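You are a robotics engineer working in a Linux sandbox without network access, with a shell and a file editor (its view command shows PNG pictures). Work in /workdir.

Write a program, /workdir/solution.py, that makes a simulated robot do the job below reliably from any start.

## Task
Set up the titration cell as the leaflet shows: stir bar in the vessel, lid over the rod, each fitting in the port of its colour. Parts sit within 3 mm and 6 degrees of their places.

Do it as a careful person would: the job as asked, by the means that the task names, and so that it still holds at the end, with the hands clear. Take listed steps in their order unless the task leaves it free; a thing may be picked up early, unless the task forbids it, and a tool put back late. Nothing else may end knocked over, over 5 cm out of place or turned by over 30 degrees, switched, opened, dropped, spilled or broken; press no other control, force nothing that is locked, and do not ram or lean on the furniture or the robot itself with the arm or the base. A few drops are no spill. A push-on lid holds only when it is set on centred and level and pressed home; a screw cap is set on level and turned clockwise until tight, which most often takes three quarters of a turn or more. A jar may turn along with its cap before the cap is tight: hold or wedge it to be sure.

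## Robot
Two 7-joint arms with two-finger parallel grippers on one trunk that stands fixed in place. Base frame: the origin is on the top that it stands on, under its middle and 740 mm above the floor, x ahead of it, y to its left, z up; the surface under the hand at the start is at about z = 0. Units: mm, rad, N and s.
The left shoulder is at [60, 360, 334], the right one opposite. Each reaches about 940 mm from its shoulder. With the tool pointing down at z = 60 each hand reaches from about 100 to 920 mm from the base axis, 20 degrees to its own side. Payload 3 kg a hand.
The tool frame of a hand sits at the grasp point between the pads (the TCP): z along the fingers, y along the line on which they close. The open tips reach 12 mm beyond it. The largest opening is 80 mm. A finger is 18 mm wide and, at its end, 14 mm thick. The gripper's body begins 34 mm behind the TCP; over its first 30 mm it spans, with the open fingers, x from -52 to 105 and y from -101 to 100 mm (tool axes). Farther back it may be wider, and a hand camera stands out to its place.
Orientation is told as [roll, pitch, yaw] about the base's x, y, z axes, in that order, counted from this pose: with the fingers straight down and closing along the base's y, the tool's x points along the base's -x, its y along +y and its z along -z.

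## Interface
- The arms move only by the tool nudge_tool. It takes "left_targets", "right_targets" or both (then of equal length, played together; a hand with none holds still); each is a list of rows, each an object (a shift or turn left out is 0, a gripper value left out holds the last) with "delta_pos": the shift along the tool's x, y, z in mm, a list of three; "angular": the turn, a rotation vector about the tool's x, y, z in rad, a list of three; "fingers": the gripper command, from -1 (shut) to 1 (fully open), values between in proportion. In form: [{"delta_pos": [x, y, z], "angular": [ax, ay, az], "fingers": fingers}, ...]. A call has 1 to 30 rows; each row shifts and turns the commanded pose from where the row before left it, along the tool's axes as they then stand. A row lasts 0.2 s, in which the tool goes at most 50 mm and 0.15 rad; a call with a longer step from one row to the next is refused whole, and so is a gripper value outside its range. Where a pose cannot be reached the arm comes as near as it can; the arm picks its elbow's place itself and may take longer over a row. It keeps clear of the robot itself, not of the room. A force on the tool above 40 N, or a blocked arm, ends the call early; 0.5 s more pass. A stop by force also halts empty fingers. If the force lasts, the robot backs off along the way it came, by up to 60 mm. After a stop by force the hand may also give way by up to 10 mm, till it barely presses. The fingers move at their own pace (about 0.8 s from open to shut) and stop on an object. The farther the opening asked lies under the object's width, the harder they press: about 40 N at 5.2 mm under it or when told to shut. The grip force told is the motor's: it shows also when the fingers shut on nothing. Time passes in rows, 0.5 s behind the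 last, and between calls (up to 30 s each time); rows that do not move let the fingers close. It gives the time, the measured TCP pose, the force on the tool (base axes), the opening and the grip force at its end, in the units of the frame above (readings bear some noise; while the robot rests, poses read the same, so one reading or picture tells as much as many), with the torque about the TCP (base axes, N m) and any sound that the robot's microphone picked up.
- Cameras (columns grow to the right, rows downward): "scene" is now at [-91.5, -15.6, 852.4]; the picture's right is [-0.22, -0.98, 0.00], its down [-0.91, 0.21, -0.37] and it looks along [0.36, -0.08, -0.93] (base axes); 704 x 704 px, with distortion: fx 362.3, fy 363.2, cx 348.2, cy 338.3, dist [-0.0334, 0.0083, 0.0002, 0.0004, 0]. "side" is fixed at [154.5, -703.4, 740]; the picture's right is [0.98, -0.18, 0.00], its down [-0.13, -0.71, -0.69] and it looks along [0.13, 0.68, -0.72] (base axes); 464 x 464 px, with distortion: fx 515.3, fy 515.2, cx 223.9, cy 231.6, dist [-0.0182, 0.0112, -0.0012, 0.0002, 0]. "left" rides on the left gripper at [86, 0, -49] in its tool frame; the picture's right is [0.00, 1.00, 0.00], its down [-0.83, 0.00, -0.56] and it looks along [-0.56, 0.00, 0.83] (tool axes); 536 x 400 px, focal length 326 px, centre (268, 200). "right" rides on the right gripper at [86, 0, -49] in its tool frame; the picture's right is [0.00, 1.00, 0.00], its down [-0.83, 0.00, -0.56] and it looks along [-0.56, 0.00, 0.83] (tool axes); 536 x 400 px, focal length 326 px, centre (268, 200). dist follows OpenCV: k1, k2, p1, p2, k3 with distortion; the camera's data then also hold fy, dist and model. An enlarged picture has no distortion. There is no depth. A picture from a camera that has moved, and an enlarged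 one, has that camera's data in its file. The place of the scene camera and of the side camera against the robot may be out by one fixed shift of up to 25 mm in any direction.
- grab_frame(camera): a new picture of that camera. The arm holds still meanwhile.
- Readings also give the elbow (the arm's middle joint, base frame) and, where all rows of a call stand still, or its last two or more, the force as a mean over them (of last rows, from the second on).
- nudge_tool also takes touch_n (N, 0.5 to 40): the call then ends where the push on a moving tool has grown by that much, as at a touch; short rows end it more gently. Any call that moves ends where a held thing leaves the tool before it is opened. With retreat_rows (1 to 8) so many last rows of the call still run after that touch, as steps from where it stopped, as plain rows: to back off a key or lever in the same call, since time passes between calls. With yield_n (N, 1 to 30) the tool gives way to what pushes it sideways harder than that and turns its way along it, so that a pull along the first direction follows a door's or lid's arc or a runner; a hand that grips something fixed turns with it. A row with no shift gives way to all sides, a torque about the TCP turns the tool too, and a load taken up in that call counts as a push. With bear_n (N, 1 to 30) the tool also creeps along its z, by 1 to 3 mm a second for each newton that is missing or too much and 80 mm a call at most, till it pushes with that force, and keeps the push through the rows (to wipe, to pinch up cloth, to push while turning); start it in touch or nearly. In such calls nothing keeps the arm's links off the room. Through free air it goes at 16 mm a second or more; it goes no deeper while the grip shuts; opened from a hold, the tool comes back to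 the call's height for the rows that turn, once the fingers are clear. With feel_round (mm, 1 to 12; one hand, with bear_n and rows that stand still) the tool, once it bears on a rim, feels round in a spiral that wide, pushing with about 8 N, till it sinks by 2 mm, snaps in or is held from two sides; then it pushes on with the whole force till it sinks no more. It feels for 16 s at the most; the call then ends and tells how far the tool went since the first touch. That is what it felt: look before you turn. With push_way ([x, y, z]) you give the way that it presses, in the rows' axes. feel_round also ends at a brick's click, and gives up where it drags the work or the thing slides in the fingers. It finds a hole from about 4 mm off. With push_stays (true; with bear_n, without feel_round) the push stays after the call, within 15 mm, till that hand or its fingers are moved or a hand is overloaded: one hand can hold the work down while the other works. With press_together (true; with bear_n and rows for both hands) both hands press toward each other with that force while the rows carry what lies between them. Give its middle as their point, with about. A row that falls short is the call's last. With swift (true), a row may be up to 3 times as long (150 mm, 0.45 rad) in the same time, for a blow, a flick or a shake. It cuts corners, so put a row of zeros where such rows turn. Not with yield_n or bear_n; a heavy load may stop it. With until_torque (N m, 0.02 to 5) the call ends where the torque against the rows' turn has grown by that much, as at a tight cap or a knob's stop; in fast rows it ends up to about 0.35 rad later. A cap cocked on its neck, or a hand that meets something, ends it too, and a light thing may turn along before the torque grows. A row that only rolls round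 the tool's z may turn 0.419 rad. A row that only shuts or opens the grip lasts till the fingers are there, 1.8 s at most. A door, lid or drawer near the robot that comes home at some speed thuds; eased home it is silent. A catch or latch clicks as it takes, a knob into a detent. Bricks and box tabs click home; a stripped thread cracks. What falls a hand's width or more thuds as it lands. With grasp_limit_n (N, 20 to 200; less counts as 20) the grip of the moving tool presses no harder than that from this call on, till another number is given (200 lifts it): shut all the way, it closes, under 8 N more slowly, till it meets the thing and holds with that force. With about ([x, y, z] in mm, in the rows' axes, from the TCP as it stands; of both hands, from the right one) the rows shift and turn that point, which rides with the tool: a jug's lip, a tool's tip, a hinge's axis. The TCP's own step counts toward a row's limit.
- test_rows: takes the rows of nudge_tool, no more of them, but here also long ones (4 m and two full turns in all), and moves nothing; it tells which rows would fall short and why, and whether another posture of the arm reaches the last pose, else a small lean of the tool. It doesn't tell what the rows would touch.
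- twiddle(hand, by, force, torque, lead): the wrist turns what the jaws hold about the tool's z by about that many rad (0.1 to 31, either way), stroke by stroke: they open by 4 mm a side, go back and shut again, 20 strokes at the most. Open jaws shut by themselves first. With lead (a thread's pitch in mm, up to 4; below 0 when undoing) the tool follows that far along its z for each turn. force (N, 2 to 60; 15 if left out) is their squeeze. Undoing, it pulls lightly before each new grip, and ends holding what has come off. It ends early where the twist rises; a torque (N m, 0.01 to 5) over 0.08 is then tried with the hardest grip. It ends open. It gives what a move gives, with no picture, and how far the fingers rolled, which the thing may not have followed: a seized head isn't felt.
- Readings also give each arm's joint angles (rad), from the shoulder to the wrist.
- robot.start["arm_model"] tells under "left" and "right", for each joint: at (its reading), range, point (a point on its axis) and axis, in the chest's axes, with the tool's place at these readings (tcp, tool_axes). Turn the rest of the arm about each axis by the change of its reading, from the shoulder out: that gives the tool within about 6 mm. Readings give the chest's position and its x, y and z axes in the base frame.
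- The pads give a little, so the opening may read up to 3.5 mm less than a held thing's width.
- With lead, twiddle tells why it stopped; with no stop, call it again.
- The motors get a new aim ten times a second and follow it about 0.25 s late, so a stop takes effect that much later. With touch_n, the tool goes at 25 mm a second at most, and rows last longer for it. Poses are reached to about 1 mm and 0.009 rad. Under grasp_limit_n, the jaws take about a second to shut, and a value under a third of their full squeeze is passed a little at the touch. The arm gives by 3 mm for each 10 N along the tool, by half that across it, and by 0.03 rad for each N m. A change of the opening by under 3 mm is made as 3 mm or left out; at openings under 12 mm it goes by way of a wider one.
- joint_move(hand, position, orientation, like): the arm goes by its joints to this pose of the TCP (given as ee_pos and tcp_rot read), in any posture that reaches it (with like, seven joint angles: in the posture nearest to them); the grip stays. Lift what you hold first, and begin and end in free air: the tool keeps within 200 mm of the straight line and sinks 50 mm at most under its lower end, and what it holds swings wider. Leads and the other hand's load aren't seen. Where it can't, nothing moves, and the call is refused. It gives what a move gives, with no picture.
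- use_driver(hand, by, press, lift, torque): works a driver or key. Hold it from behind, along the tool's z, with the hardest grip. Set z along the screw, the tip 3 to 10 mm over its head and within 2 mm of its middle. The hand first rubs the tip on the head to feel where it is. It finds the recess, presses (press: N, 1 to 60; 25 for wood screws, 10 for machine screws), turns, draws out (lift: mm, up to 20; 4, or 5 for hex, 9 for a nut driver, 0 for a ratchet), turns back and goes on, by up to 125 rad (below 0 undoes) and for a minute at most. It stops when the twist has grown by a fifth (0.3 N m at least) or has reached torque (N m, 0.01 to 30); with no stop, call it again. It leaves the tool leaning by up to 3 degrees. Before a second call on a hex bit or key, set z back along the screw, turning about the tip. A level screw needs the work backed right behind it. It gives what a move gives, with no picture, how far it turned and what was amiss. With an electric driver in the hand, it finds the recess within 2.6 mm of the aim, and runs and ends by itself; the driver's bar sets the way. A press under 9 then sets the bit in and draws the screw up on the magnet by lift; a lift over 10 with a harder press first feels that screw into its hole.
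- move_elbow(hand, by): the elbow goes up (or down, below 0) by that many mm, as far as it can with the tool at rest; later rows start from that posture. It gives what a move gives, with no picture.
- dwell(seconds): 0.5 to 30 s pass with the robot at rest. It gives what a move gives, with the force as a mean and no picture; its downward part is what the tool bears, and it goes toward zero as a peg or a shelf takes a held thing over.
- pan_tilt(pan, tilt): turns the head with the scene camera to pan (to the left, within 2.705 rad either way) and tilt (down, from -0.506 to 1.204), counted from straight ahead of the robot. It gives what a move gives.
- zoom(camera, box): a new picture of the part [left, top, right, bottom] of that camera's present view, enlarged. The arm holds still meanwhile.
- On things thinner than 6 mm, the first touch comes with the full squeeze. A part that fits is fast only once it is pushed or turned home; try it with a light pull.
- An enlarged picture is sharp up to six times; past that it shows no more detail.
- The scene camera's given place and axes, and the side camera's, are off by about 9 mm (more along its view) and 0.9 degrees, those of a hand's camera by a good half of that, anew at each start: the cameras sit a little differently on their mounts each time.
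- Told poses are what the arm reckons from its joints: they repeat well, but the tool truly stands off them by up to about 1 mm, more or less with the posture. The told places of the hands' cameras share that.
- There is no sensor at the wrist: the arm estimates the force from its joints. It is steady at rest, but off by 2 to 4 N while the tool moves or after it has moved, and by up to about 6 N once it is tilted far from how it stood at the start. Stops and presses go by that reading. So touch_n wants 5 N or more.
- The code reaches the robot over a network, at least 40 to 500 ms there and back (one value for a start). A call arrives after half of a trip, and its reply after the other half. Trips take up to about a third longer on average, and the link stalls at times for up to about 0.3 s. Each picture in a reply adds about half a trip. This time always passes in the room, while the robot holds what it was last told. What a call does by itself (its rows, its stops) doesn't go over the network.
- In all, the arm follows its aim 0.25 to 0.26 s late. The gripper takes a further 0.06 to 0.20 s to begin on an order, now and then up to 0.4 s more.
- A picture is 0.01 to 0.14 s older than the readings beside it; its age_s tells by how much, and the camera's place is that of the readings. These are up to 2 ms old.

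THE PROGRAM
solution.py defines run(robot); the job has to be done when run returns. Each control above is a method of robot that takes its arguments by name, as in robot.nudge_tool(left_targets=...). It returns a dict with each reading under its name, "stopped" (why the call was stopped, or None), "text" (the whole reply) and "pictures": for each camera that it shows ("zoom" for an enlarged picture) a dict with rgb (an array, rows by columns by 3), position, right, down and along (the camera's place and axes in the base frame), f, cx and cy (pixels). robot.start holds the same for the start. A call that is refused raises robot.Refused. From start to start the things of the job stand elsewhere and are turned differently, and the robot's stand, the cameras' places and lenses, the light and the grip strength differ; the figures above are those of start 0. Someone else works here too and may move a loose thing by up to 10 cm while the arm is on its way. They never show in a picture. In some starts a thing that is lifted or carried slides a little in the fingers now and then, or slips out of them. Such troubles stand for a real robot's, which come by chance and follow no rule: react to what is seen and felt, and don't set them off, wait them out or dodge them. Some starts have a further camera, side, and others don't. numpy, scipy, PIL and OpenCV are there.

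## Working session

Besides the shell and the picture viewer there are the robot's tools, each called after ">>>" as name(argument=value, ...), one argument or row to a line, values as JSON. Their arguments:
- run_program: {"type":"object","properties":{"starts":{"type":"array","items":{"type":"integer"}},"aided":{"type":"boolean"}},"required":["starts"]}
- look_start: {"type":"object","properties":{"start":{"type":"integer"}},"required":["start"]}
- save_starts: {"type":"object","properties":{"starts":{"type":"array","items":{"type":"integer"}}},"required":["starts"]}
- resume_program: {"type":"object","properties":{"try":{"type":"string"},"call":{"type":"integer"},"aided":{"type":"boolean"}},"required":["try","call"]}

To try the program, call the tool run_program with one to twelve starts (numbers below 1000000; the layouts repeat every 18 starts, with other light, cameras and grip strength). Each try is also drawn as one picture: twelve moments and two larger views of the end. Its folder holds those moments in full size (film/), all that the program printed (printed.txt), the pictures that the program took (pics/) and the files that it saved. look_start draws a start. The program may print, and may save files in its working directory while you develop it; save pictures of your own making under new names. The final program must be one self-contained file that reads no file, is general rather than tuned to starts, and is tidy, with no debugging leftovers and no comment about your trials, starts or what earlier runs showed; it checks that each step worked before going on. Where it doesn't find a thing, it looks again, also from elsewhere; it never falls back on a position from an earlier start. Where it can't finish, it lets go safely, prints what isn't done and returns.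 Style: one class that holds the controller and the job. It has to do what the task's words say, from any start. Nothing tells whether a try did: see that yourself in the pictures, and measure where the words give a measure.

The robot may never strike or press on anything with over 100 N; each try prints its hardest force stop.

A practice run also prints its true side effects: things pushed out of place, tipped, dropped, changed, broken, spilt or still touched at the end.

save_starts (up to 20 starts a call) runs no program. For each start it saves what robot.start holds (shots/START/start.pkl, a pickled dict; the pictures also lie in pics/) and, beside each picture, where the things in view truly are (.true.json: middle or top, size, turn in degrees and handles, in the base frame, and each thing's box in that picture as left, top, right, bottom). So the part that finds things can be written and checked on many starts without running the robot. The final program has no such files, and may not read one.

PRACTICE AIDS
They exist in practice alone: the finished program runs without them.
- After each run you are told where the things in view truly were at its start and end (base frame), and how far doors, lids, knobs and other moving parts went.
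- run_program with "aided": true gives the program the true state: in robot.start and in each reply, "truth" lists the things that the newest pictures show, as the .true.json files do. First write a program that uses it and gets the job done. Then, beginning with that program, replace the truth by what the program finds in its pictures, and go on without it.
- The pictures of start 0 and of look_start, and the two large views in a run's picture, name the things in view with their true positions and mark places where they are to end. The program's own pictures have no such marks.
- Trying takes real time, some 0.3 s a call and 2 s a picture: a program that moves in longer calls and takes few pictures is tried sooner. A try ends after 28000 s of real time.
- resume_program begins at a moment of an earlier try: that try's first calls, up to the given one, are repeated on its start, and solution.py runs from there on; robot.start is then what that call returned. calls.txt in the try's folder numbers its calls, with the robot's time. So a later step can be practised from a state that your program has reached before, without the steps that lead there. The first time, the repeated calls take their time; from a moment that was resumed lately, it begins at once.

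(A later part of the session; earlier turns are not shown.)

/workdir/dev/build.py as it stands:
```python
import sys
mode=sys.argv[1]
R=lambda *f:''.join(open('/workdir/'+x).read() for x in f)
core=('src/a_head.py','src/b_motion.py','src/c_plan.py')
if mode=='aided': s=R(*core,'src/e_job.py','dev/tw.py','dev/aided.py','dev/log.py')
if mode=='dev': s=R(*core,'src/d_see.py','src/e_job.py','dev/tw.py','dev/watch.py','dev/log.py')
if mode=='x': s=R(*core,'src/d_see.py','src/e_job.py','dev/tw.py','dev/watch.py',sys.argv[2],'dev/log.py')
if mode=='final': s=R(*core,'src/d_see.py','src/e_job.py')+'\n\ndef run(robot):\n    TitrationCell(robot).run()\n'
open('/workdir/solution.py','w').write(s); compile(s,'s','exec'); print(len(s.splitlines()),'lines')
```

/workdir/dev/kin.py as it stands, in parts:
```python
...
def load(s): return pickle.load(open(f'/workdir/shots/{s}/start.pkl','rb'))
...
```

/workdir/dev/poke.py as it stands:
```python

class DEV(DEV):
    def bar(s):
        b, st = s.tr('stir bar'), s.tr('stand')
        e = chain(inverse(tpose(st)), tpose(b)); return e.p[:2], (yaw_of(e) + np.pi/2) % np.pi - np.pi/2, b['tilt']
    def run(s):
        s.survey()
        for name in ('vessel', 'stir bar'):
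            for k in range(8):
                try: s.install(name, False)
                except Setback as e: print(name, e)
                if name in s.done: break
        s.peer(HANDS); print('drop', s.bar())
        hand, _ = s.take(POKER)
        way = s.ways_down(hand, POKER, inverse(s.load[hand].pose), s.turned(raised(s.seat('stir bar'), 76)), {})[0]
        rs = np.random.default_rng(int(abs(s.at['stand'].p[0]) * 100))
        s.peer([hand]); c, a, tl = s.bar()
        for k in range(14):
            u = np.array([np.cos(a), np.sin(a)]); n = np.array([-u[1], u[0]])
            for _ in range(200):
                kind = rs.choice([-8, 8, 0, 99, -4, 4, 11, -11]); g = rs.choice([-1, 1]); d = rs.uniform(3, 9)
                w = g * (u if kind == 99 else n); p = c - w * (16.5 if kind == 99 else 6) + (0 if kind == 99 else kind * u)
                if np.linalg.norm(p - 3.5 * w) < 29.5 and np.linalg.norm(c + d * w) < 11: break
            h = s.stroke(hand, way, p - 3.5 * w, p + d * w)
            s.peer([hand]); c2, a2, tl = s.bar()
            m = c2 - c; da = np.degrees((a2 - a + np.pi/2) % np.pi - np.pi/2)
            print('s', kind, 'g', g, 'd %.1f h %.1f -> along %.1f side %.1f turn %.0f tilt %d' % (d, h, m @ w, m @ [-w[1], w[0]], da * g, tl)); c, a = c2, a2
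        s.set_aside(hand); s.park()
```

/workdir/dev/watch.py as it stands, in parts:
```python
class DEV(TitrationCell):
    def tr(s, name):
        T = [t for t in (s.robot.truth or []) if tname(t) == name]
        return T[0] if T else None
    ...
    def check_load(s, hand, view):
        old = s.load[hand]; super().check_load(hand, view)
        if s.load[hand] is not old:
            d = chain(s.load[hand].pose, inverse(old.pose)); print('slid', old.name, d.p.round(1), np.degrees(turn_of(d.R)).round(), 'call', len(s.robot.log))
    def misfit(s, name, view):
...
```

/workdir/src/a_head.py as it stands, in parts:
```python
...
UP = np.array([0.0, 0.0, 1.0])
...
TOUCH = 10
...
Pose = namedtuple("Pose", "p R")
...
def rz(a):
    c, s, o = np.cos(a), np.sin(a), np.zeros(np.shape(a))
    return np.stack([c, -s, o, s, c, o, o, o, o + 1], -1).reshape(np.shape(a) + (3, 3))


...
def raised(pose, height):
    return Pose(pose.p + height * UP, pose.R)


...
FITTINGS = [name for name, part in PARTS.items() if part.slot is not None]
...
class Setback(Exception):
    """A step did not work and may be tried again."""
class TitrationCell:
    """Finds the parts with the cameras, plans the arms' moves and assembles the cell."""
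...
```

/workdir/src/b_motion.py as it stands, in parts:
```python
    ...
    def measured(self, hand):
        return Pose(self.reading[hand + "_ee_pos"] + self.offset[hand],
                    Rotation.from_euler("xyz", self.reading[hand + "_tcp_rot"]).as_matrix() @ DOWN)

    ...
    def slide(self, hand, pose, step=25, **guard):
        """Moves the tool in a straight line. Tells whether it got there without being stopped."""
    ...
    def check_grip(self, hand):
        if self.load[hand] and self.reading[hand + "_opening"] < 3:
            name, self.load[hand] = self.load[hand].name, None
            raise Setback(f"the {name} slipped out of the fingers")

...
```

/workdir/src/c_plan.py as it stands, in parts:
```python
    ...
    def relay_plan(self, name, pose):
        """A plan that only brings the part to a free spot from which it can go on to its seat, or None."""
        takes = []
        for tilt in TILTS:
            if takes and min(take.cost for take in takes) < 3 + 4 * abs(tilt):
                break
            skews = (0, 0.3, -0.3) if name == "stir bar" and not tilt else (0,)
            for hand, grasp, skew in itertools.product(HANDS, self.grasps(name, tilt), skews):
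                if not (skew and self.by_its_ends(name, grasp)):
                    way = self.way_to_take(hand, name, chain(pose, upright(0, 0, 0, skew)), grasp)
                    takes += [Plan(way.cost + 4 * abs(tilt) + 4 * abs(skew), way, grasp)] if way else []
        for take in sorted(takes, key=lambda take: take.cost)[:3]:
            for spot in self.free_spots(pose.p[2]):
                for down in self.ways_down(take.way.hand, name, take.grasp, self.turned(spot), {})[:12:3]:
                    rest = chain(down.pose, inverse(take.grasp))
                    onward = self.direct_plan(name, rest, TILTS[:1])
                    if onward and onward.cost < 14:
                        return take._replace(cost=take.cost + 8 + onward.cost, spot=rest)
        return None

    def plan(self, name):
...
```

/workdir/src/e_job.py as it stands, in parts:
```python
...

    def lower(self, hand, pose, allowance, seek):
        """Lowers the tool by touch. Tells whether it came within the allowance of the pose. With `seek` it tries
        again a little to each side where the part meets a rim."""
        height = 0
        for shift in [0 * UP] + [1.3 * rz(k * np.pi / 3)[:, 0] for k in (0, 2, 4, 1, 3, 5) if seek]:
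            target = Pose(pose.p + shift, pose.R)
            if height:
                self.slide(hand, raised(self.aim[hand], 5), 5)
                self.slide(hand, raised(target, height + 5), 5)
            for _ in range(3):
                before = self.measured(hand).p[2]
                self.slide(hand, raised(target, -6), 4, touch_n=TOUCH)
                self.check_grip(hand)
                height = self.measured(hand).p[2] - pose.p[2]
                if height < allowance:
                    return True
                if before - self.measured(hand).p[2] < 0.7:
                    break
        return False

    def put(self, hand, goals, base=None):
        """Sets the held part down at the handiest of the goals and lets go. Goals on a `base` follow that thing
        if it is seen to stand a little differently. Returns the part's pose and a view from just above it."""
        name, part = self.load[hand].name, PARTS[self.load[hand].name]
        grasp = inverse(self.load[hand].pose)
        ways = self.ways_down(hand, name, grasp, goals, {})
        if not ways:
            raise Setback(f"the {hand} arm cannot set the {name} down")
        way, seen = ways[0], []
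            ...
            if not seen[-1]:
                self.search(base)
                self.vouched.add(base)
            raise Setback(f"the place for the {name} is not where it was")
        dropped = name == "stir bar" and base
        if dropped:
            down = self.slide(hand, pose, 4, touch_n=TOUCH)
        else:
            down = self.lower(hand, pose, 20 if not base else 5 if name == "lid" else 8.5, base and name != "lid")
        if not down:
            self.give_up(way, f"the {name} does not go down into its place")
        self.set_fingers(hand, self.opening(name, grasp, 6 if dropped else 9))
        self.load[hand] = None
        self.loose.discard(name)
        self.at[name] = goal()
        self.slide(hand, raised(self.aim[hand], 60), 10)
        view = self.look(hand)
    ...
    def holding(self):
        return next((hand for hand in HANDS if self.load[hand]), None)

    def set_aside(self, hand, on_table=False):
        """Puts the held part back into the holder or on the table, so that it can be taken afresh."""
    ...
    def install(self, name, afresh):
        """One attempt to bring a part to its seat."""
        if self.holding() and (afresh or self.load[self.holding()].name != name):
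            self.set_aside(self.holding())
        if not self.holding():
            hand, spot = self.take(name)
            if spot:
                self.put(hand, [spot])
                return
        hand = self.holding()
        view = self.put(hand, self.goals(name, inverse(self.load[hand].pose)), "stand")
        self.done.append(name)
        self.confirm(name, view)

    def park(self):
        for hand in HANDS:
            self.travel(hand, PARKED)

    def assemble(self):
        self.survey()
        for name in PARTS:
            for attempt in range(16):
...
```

```bash
cd /workdir; python3 - <<'EOF'
def sub(p,a,b):
    s=open(p).read(); assert s.count(a)==1,(p,a,s.count(a)); open(p,'w').write(s.replace(a,b))
sub('src/c_plan.py','''        for take in sorted(takes, key=lambda take: take.cost)[:3]:
''','''        plans = []
        for take in sorted(takes, key=lambda take: take.cost)[:3]:
''')
sub('src/c_plan.py','''                    if onward and onward.cost < 14:
                        return take._replace(cost=take.cost + 8 + onward.cost, spot=rest)
        return None
''','''                    if onward and onward.cost < 13:
                        plans.append(take._replace(cost=take.cost + 8 + onward.cost, spot=rest))
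                        if onward.cost < 8 or len(plans) > 8:
                            return min(plans, key=lambda plan: plan.cost)
        return min(plans, key=lambda plan: plan.cost, default=None)
''')
sub('src/e_job.py','''        if self.holding() and (afresh or self.load[self.holding()].name != name):
            self.set_aside(self.holding())
        if not self.holding():
            hand, spot = self.take(name)
            if spot:
                self.put(hand, [spot])
                return
        hand = self.holding()
''','''        hand = self.holding()
        if hand and (afresh or self.load[hand].name != name):
            self.set_aside(hand)
        if not self.holding():
            hand, spot = self.take(name)
            if spot:
                self.put(hand, [spot])
                return
            if name in FITTINGS and not self.load[hand].firm:
                self.set_aside(hand)
                raise Setback(f"the {name} slid in the fingers")
''')
s=open('src/e_job.py').read()
i=s.index('    def lower('); j=s.index('    def put(')
s=s[:i]+'''    def lower(self, hand, pose, allowance, seek):
        """Lowers the tool by touch. Tells whether it met something within the allowance of the pose. With `seek`
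        it tries again a little to each side where the part meets a rim."""
        height = 0
        for shift in [0 * UP] + [1.3 * rz(k * np.pi / 3)[:, 0] for k in (0, 2, 4, 1, 3, 5) if seek]:
            target = Pose(pose.p + shift, pose.R)
            if height:
                self.slide(hand, raised(self.aim[hand], 5), 5)
                self.slide(hand, raised(target, height + 5), 5)
            for _ in range(4):
                before = self.measured(hand).p[2]
                if self.slide(hand, raised(target, -10), 4, touch_n=TOUCH):
                    return False
                self.check_grip(hand)
                height = self.measured(hand).p[2] - pose.p[2]
                if height < allowance:
                    return True
                if before - self.measured(hand).p[2] < 0.7:
                    break
        return False

'''+s[j:]
s=s.replace('base and name != "lid")','base and self.load[hand].firm)')
open('src/e_job.py','w').write(s)
open('dev/seek.py','w').write('''
class DEV(DEV):
    def lower(s, hand, pose, allowance, seek):
        name = s.load[hand].name
        if allowance > 10 or s.robot.log[-1]['stack'][4] == 'set_aside' or getattr(s, 'tried', None) == name: return super().lower(hand, pose, allowance, seek)
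        s.tried = name; k = int(s.at['stand'].p[0]) + len(s.done); t0 = s.robot.t
        pose = Pose(pose.p + 2.0 * rz(k * 2.4)[:, 0], pose.R); s.slide(hand, Pose(np.r_[pose.p[:2], s.aim[hand].p[2]], pose.R), 2)
        H = lambda: s.measured(hand).p[2] - pose.p[2]; o = []
        if k % 3 == 0:
            n = len(s.robot.log); r = TitrationCell.lower(s, hand, pose, allowance, True); o = ['A', len(s.robot.log) - n]
        else:
            r = False; o = ['B']
            for _ in range(4):
                s.slide(hand, Pose(np.r_[s.aim[hand].p[:2], pose.p[2] - 10], pose.R), 4, touch_n=TOUCH); o.append('%.0f' % H())
                if H() < allowance: r = True; break
                s.reading = s.robot.nudge_tool(**{hand + '_targets': [{}] * 3}, bear_n=10, feel_round=3, push_way=(pose.R.T @ -UP).tolist())
                s.aim[hand] = Pose(s.measured(hand).p, pose.R); o.append('f%.0f' % H())
        print(name, *o, r, 'tilt', s.tr(name)['tilt'], '%.0fs' % (s.robot.t - t0), 'call', len(s.robot.log))
        return r
''')
s=open('dev/watch.py').read()
s=s.replace("print('slid', old.name,","print('slid', old.name, s.load[hand].firm,")
open('dev/watch.py','w').write(s)
EOF
python3 dev/build.py x dev/seek.py
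```

```text
1533 lines
```

>>> run_program(
  starts=[72,74,77,79,82,84],
  aided=true,
)

```text
start 72: the program ran to its end; ended at 482 s after 276 calls; force stops 0; side effects: none; picture: runs/022_start72/film.png
truly, at the start (base frame, mm): cell stand middle [249.0, -35.0, 70.0], turned -105.0 degrees; titration vessel middle [397.0, 10.0, 43.0], turned 157.0 degrees; long stir bar middle [457.0, 176.0, 5.0], turned -99.0 degrees; cell lid middle [146.0, 184.0, 19.0], turned -161.0 degrees; electrode sleeve middle [214.0, -216.0, 98.0], turned -69.0 degrees; glass electrode middle [270.0, -366.0, 79.0], turned -69.0 degrees; dosing tip middle [242.0, -291.0, 81.0], turned -69.0 degrees; temperature probe middle [256.0, -328.0, 83.0], turned -69.0 degrees; drying tube middle [285.0, -403.0, 117.0], turned -69.0 degrees; port stopper middle [228.0, -253.0, 107.0], turned -69.0 degrees; leaflet middle [580.0, -74.0, 133.0], turned -87.0 degrees; keeper disc middle [418.0, -525.0, 12.0], turned -90.0 degrees; fitting holder middle [249.0, -310.0, 49.0], turned -69.0 degrees; slotted carrier middle [273.0, -525.0, 18.0], turned -90.0 degrees; leaflet middle [622.0, -690.0, 133.0], turned -90.0 degrees; basket foot middle [278.0, -690.0, 74.0], turned -90.0 degrees
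truly, at the end (base frame, mm): cell stand middle [249.0, -34.0, 70.0], turned -104.0 degrees; titration vessel middle [237.0, -31.0, 67.0], turned -156.0 degrees; long stir bar middle [236.0, -31.0, 33.0], turned -103.0 degrees; cell lid middle [251.0, -35.0, 121.0], turned -105.0 degrees; electrode sleeve middle [260.0, -38.0, 121.0], turned -145.0 degrees; glass electrode middle [260.0, -38.0, 114.0], turned -14.0 degrees; dosing tip middle [250.0, -10.0, 105.0], turned 11.0 degrees; temperature probe middle [238.0, -56.0, 107.0], turned 91.0 degrees; drying tube middle [221.0, -12.0, 140.0], turned -120.0 degrees; port stopper middle [214.0, -40.0, 131.0], turned 150.0 degrees
vessel B 1 True tilt 0 3s call 68
bar 1.3 0 true 1.0 0
slid lid False [ 1.8 -0.3  1.2] [-0. -2. -1.] call 115
lid B 17 f-2 -2 True tilt 0 21s call 120
sleeve B 10 f1 0 True tilt 0 16s call 147
stopper B 1 True tilt 0 4s call 170
temperature probe B -0 True tilt 0 7s call 195
dosing tip B 0 True tilt 0 7s call 220
drying tube A 1 True tilt 0 3s call 245
electrode B -1 True tilt 0 7s call 269
The cell is set up.
t 481.9 calls 276 pics 76 cpu 85

start 74: the program ran to its end; ended at 431 s after 252 calls; force stops 0; side effects: none; picture: runs/022_start74/film.png
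truly, at the start (base frame, mm): cell stand middle [336.0, 75.0, 70.0], turned -73.0 degrees; titration vessel middle [371.0, -78.0, 43.0], turned 58.0 degrees; long stir bar middle [394.0, 236.0, 5.0], turned 91.0 degrees; cell lid middle [172.0, 237.0, 19.0], turned 21.0 degrees; electrode sleeve middle [246.0, -73.0, 98.0], turned -110.0 degrees; glass electrode middle [191.0, -224.0, 79.0], turned -110.0 degrees; dosing tip middle [219.0, -149.0, 81.0], turned -110.0 degrees; temperature probe middle [205.0, -186.0, 83.0], turned -110.0 degrees; drying tube middle [178.0, -262.0, 117.0], turned -110.0 degrees; port stopper middle [232.0, -111.0, 107.0], turned -110.0 degrees; leaflet middle [599.0, -128.0, 133.0], turned -91.0 degrees; keeper disc middle [418.0, -525.0, 12.0], turned -90.0 degrees; leaflet middle [622.0, -690.0, 133.0], turned -90.0 degrees; slotted carrier middle [273.0, -525.0, 18.0], turned -90.0 degrees
truly, at the end (base frame, mm): cell stand middle [336.0, 75.0, 70.0], turned -73.0 degrees; titration vessel middle [324.0, 71.0, 67.0], turned 161.0 degrees; long stir bar middle [325.0, 72.0, 33.0], turned 108.0 degrees; cell lid middle [339.0, 75.0, 121.0], turned -72.0 degrees; electrode sleeve middle [348.0, 77.0, 121.0], turned 179.0 degrees; glass electrode middle [348.0, 77.0, 114.0], turned -41.0 degrees; dosing tip middle [325.0, 95.0, 105.0], turned -120.0 degrees; temperature probe middle [339.0, 50.0, 107.0], turned 5.0 degrees; drying tube middle [300.0, 78.0, 140.0], turned 109.0 degrees; port stopper middle [310.0, 50.0, 131.0], turned -113.0 degrees
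vessel A 1 True tilt 0 4s call 70
bar 1.3 1 true 1.2 1
lid B -0 True tilt 0 4s call 115
sleeve B -0 True tilt 0 4s call 139
stopper A 1 True tilt 1 4s call 160
temperature probe B 1 True tilt 0 7s call 182
dosing tip A 2 True tilt 0 8s call 205
drying tube B 1 True tilt 0 4s call 226
electrode B 0 True tilt 1 7s call 247
The cell is set up.
t 431.0 calls 252 pics 76 cpu 78

start 77: the program ran to its end; ended at 416 s after 266 calls; force stops 0; side effects: none; picture: runs/022_start77/film.png
truly, at the start (base frame, mm): cell stand middle [409.0, -1.0, 70.0], turned 48.0 degrees; titration vessel middle [381.0, 205.0, 43.0], turned 90.0 degrees; long stir bar middle [306.0, 193.0, 5.0], turned 22.0 degrees; cell lid middle [182.0, 179.0, 19.0], turned -117.0 degrees; electrode sleeve middle [172.0, -52.0, 98.0], turned -98.0 degrees; glass electrode middle [150.0, -210.0, 79.0], turned -98.0 degrees; dosing tip middle [161.0, -131.0, 81.0], turned -98.0 degrees; temperature probe middle [156.0, -171.0, 83.0], turned -98.0 degrees; drying tube middle [145.0, -250.0, 117.0], turned -98.0 degrees; port stopper middle [167.0, -91.0, 107.0], turned -98.0 degrees; leaflet middle [622.0, -50.0, 133.0], turned -90.0 degrees; keeper disc middle [418.0, -525.0, 12.0], turned -90.0 degrees
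truly, at the end (base frame, mm): cell stand middle [409.0, -1.0, 70.0], turned 48.0 degrees; titration vessel middle [419.0, -9.0, 67.0], turned -74.0 degrees; long stir bar middle [420.0, -8.0, 33.0], turned -131.0 degrees; cell lid middle [409.0, 1.0, 121.0], turned 49.0 degrees; electrode sleeve middle [402.0, 8.0, 121.0], turned 158.0 degrees; glass electrode middle [402.0, 8.0, 114.0], turned -86.0 degrees; dosing tip middle [399.0, -22.0, 105.0], turned -89.0 degrees; temperature probe middle [430.0, 15.0, 107.0], turned -87.0 degrees; drying tube middle [425.0, -33.0, 140.0], turned -145.0 degrees; port stopper middle [444.0, -11.0, 131.0], turned 145.0 degrees
vessel B 0 True tilt 0 4s call 71
bar 0.8 1 true 0.8 1
lid A 1 True tilt 0 4s call 116
sleeve B 12 f-0 -0 True tilt 0 9s call 143
stopper A 1 True tilt 0 4s call 167
temperature probe B 1 True tilt 0 6s call 190
dosing tip B 0 True tilt 0 6s call 213
drying tube A 1 True tilt 1 3s call 237
electrode B 1 True tilt 1 7s call 260
The cell is set up.
t 416.1 calls 266 pics 76 cpu 81

start 79: the program ran to its end; ended at 433 s after 273 calls; force stops 0; side effects: none; picture: runs/022_start79/film.png
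truly, at the start (base frame, mm): cell stand middle [308.0, 72.0, 70.0], turned -6.0 degrees; titration vessel middle [29.0, 112.0, 43.0], turned -49.0 degrees; long stir bar middle [463.0, 237.0, 5.0], turned -81.0 degrees; cell lid middle [310.0, 272.0, 19.0], turned 44.0 degrees; electrode sleeve middle [302.0, -100.0, 98.0], turned -67.0 degrees; glass electrode middle [364.0, -247.0, 79.0], turned -67.0 degrees; dosing tip middle [333.0, -174.0, 81.0], turned -67.0 degrees; temperature probe middle [348.0, -211.0, 83.0], turned -67.0 degrees; drying tube middle [379.0, -284.0, 117.0], turned -67.0 degrees; port stopper middle [317.0, -137.0, 107.0], turned -67.0 degrees; leaflet middle [565.0, -38.0, 133.0], turned -92.0 degrees; fitting holder middle [340.0, -192.0, 49.0], turned -67.0 degrees
truly, at the end (base frame, mm): cell stand middle [308.0, 72.0, 70.0], turned -6.0 degrees; titration vessel middle [308.0, 58.0, 67.0], turned -117.0 degrees; long stir bar middle [307.0, 59.0, 33.0], turned 173.0 degrees; cell lid middle [309.0, 73.0, 121.0], turned -6.0 degrees; electrode sleeve middle [310.0, 83.0, 121.0], turned 68.0 degrees; glass electrode middle [310.0, 82.0, 114.0], turned -20.0 degrees; dosing tip middle [284.0, 68.0, 105.0], turned 124.0 degrees; temperature probe middle [331.0, 64.0, 107.0], turned 55.0 degrees; drying tube middle [290.0, 40.0, 140.0], turned -49.0 degrees; port stopper middle [320.0, 37.0, 131.0], turned -65.0 degrees
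vessel A 1 True tilt 0 3s call 70
bar 0.4 1 true 0.5 0
lid A 2 True tilt 0 5s call 123
sleeve A 13 True tilt 0 15s call 156
stopper B 1 True tilt 1 4s call 180
temperature probe B 0 True tilt 0 6s call 202
dosing tip B 17 f0 0 True tilt 1 16s call 226
drying tube A 1 True tilt 1 3s call 247
electrode B 0 True tilt 0 7s call 268
The cell is set up.
t 433.4 calls 273 pics 76 cpu 80

start 82: the program ran to its end; ended at 783 s after 383 calls; force stops 0; side effects: none; picture: runs/022_start82/film.png
truly, at the start (base frame, mm): cell stand middle [224.0, 149.0, 70.0], turned 151.0 degrees; titration vessel middle [441.0, 148.0, 43.0], turned 111.0 degrees; long stir bar middle [371.0, 424.0, 5.0], turned 172.0 degrees; cell lid middle [205.0, 343.0, 19.0], turned -46.0 degrees; electrode sleeve middle [131.0, -46.0, 98.0], turned -57.0 degrees; glass electrode middle [218.0, -180.0, 79.0], turned -57.0 degrees; dosing tip middle [175.0, -113.0, 81.0], turned -57.0 degrees; temperature probe middle [196.0, -147.0, 83.0], turned -57.0 degrees; drying tube middle [240.0, -214.0, 117.0], turned -57.0 degrees; port stopper middle [153.0, -80.0, 107.0], turned -57.0 degrees; leaflet middle [620.0, 94.0, 133.0], turned -90.0 degrees
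truly, at the end (base frame, mm): cell stand middle [224.0, 149.0, 70.0], turned 151.0 degrees; titration vessel middle [231.0, 160.0, 67.0], turned -35.0 degrees; long stir bar middle [230.0, 159.0, 33.0], turned 151.0 degrees; cell lid middle [224.0, 146.0, 121.0], turned 150.0 degrees; electrode sleeve middle [219.0, 137.0, 121.0], turned -152.0 degrees; glass electrode middle [219.0, 136.0, 114.0], turned -165.0 degrees; dosing tip middle [248.0, 140.0, 105.0], turned -10.0 degrees; temperature probe middle [207.0, 164.0, 107.0], turned -163.0 degrees; drying tube middle [255.0, 169.0, 140.0], turned -89.0 degrees; port stopper middle [229.0, 183.0, 131.0], turned -116.0 degrees
vessel B 0 True tilt 0 4s call 81
bar 3.8 1 true 3.6 0
bar 0.6 -1 true 0.9 -1
temperature probe B 1 True tilt 0 7s call 172
lid: the fingers cannot come down beside the lid
lid: the grip on the lid failed
lid: the lid is not where it was
lid B 4 True tilt 0 5s call 240
sleeve B 10 f0 -0 True tilt 0 12s call 263
stopper B 1 True tilt 1 4s call 284
temperature probe B 2 True tilt 1 7s call 305
dosing tip A 1 True tilt 0 7s call 330
drying tube B 1 True tilt 0 4s call 354
electrode A 1 True tilt 0 7s call 377
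The cell is set up.
t 782.7 calls 383 pics 101 cpu 125

start 84: the program ran to its end; ended at 451 s after 293 calls; force stops 0; side effects: none; picture: runs/022_start84/film.png
truly, at the start (base frame, mm): cell stand middle [409.0, -4.0, 70.0], turned -137.0 degrees; titration vessel middle [257.0, 170.0, 43.0], turned -135.0 degrees; long stir bar middle [461.0, 277.0, 5.0], turned -33.0 degrees; cell lid middle [415.0, 381.0, 19.0], turned -114.0 degrees; electrode sleeve middle [141.0, 36.0, 98.0], turned -84.0 degrees; glass electrode middle [158.0, -124.0, 79.0], turned -84.0 degrees; dosing tip middle [149.0, -44.0, 81.0], turned -84.0 degrees; temperature probe middle [154.0, -84.0, 83.0], turned -84.0 degrees; drying tube middle [162.0, -163.0, 117.0], turned -84.0 degrees; port stopper middle [145.0, -4.0, 107.0], turned -84.0 degrees; leaflet middle [615.0, 149.0, 133.0], turned -90.0 degrees; keeper disc middle [418.0, -325.0, 12.0], turned -90.0 degrees; leaflet middle [622.0, -490.0, 133.0], turned -90.0 degrees
truly, at the end (base frame, mm): cell stand middle [409.0, -4.0, 70.0], turned -137.0 degrees; titration vessel middle [400.0, 5.0, 67.0], turned -135.0 degrees; long stir bar middle [399.0, 5.0, 33.0], turned -136.0 degrees; cell lid middle [410.0, -7.0, 121.0], turned -135.0 degrees; electrode sleeve middle [417.0, -15.0, 121.0], turned -18.0 degrees; glass electrode middle [418.0, -15.0, 115.0], turned 133.0 degrees; dosing tip middle [422.0, 14.0, 105.0], turned -95.0 degrees; temperature probe middle [388.0, -19.0, 107.0], turned -91.0 degrees; drying tube middle [396.0, 28.0, 140.0], turned -148.0 degrees; port stopper middle [375.0, 7.0, 131.0], turned -43.0 degrees
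vessel B 0 True tilt 0 3s call 75
bar 0.9 2 true 0.5 0
lid A 1 True tilt 0 4s call 141
sleeve A 2 True tilt 0 4s call 167
stopper A 1 True tilt 1 4s call 190
temperature probe B 1 True tilt 0 6s call 215
dosing tip A 1 True tilt 1 7s call 239
drying tube B -0 True tilt 0 3s call 263
electrode A 1 True tilt 0 7s call 286
The cell is set up.
t 450.6 calls 293 pics 82 cpu 93
```

```bash
cd /workdir; ls; ls src dev; wc -l src/*; cat dev/build.py; cat dev/seek.py
```

```text
dev
pics
runs
shots
solution.py
src
src_bak1
start0
v
dev:
L.py
S.py
a.txt
aided.py
b.txt
base.py
bound.pkl
build.py
core.py
dims.json
dims_a.json
dims_b.json
drop.py
e1.py
e2.py
e3.py
e4.py
e5.py
e6.py
e7.py
e_job_old.py
g1.pkl
g1.py
g2.py
geo.py
k1.py
k2.py
k3.py
kin.py
log.py
m1.py
mod.py
mont.py
mounts.pkl
mounts_old.pkl
o1.py
ov.py
p1.py
p2.py
p3.py
p4.py
p5.py
p6.py
pall.sh
poke.py
r1.py
r2.py
r3.py
s1.py
s1_0.pkl
s1_1.pkl
s1r.py
s2.py
s3.py
s3_0.pkl
s3_1.pkl
s3r.py
s4.py
s5.py
s6.py
s6_0.pkl
s6_1.pkl
s6r.py
seek.py
st.py
st2.py
t1.py
ta.txt
tb.txt
tr.py
tune.py
tw.py
u1.py
u2.py
u3.py
u4.py
u4a.txt
u4b.txt
u5.py
u6.py
u7.py
u8.py
u9.py
v1.py
v2.py
v3.py
w1.py
w2.py
w3.py
w4.py
w5.py
w6.py
watch.py
x1.py
x1_0.pkl
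x1_1.pkl
x1r.py
x2.py
x3.py
y1.py
y2.py
y3.py
y4.py
y5.py
y6.py
y7.py

src:
a_head.py
b_motion.py
c_plan.py
d_see.py
e_job.py
  251 src/a_head.py
  329 src/b_motion.py
  124 src/c_plan.py
  311 src/d_see.py
  418 src/e_job.py
 1433 total
import sys
mode=sys.argv[1]
R=lambda *f:''.join(open('/workdir/'+x).read() for x in f)
core=('src/a_head.py','src/b_motion.py','src/c_plan.py')
if mode=='aided': s=R(*core,'src/e_job.py','dev/tw.py','dev/aided.py','dev/log.py')
if mode=='dev': s=R(*core,'src/d_see.py','src/e_job.py','dev/tw.py','dev/watch.py','dev/log.py')
if mode=='x': s=R(*core,'src/d_see.py','src/e_job.py','dev/tw.py','dev/watch.py',sys.argv[2],'dev/log.py')
if mode=='final': s=R(*core,'src/d_see.py','src/e_job.py')+'\n\ndef run(robot):\n    TitrationCell(robot).run()\n'
open('/workdir/solution.py','w').write(s); compile(s,'s','exec'); print(len(s.splitlines()),'lines')

class DEV(DEV):
    def lower(s, hand, pose, allowance, seek):
        name = s.load[hand].name
        if allowance > 10 or s.robot.log[-1]['stack'][4] == 'set_aside' or getattr(s, 'tried', None) == name: return super().lower(hand, pose, allowance, seek)
        s.tried = name; k = int(s.at['stand'].p[0]) + len(s.done); t0 = s.robot.t
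        pose = Pose(pose.p + 2.0 * rz(k * 2.4)[:, 0], pose.R); s.slide(hand, Pose(np.r_[pose.p[:2], s.aim[hand].p[2]], pose.R), 2)
        H = lambda: s.measured(hand).p[2] - pose.p[2]; o = []
        if k % 3 == 0:
            n = len(s.robot.log); r = TitrationCell.lower(s, hand, pose, allowance, True); o = ['A', len(s.robot.log) - n]
        else:
            r = False; o = ['B']
            for _ in range(4):
                s.slide(hand, Pose(np.r_[s.aim[hand].p[:2], pose.p[2] - 10], pose.R), 4, touch_n=TOUCH); o.append('%.0f' % H())
                if H() < allowance: r = True; break
                s.reading = s.robot.nudge_tool(**{hand + '_targets': [{}] * 3}, bear_n=10, feel_round=3, push_way=(pose.R.T @ -UP).tolist())
                s.aim[hand] = Pose(s.measured(hand).p, pose.R); o.append('f%.0f' % H())
        print(name, *o, r, 'tilt', s.tr(name)['tilt'], '%.0fs' % (s.robot.t - t0), 'call', len(s.robot.log))
        return r
```

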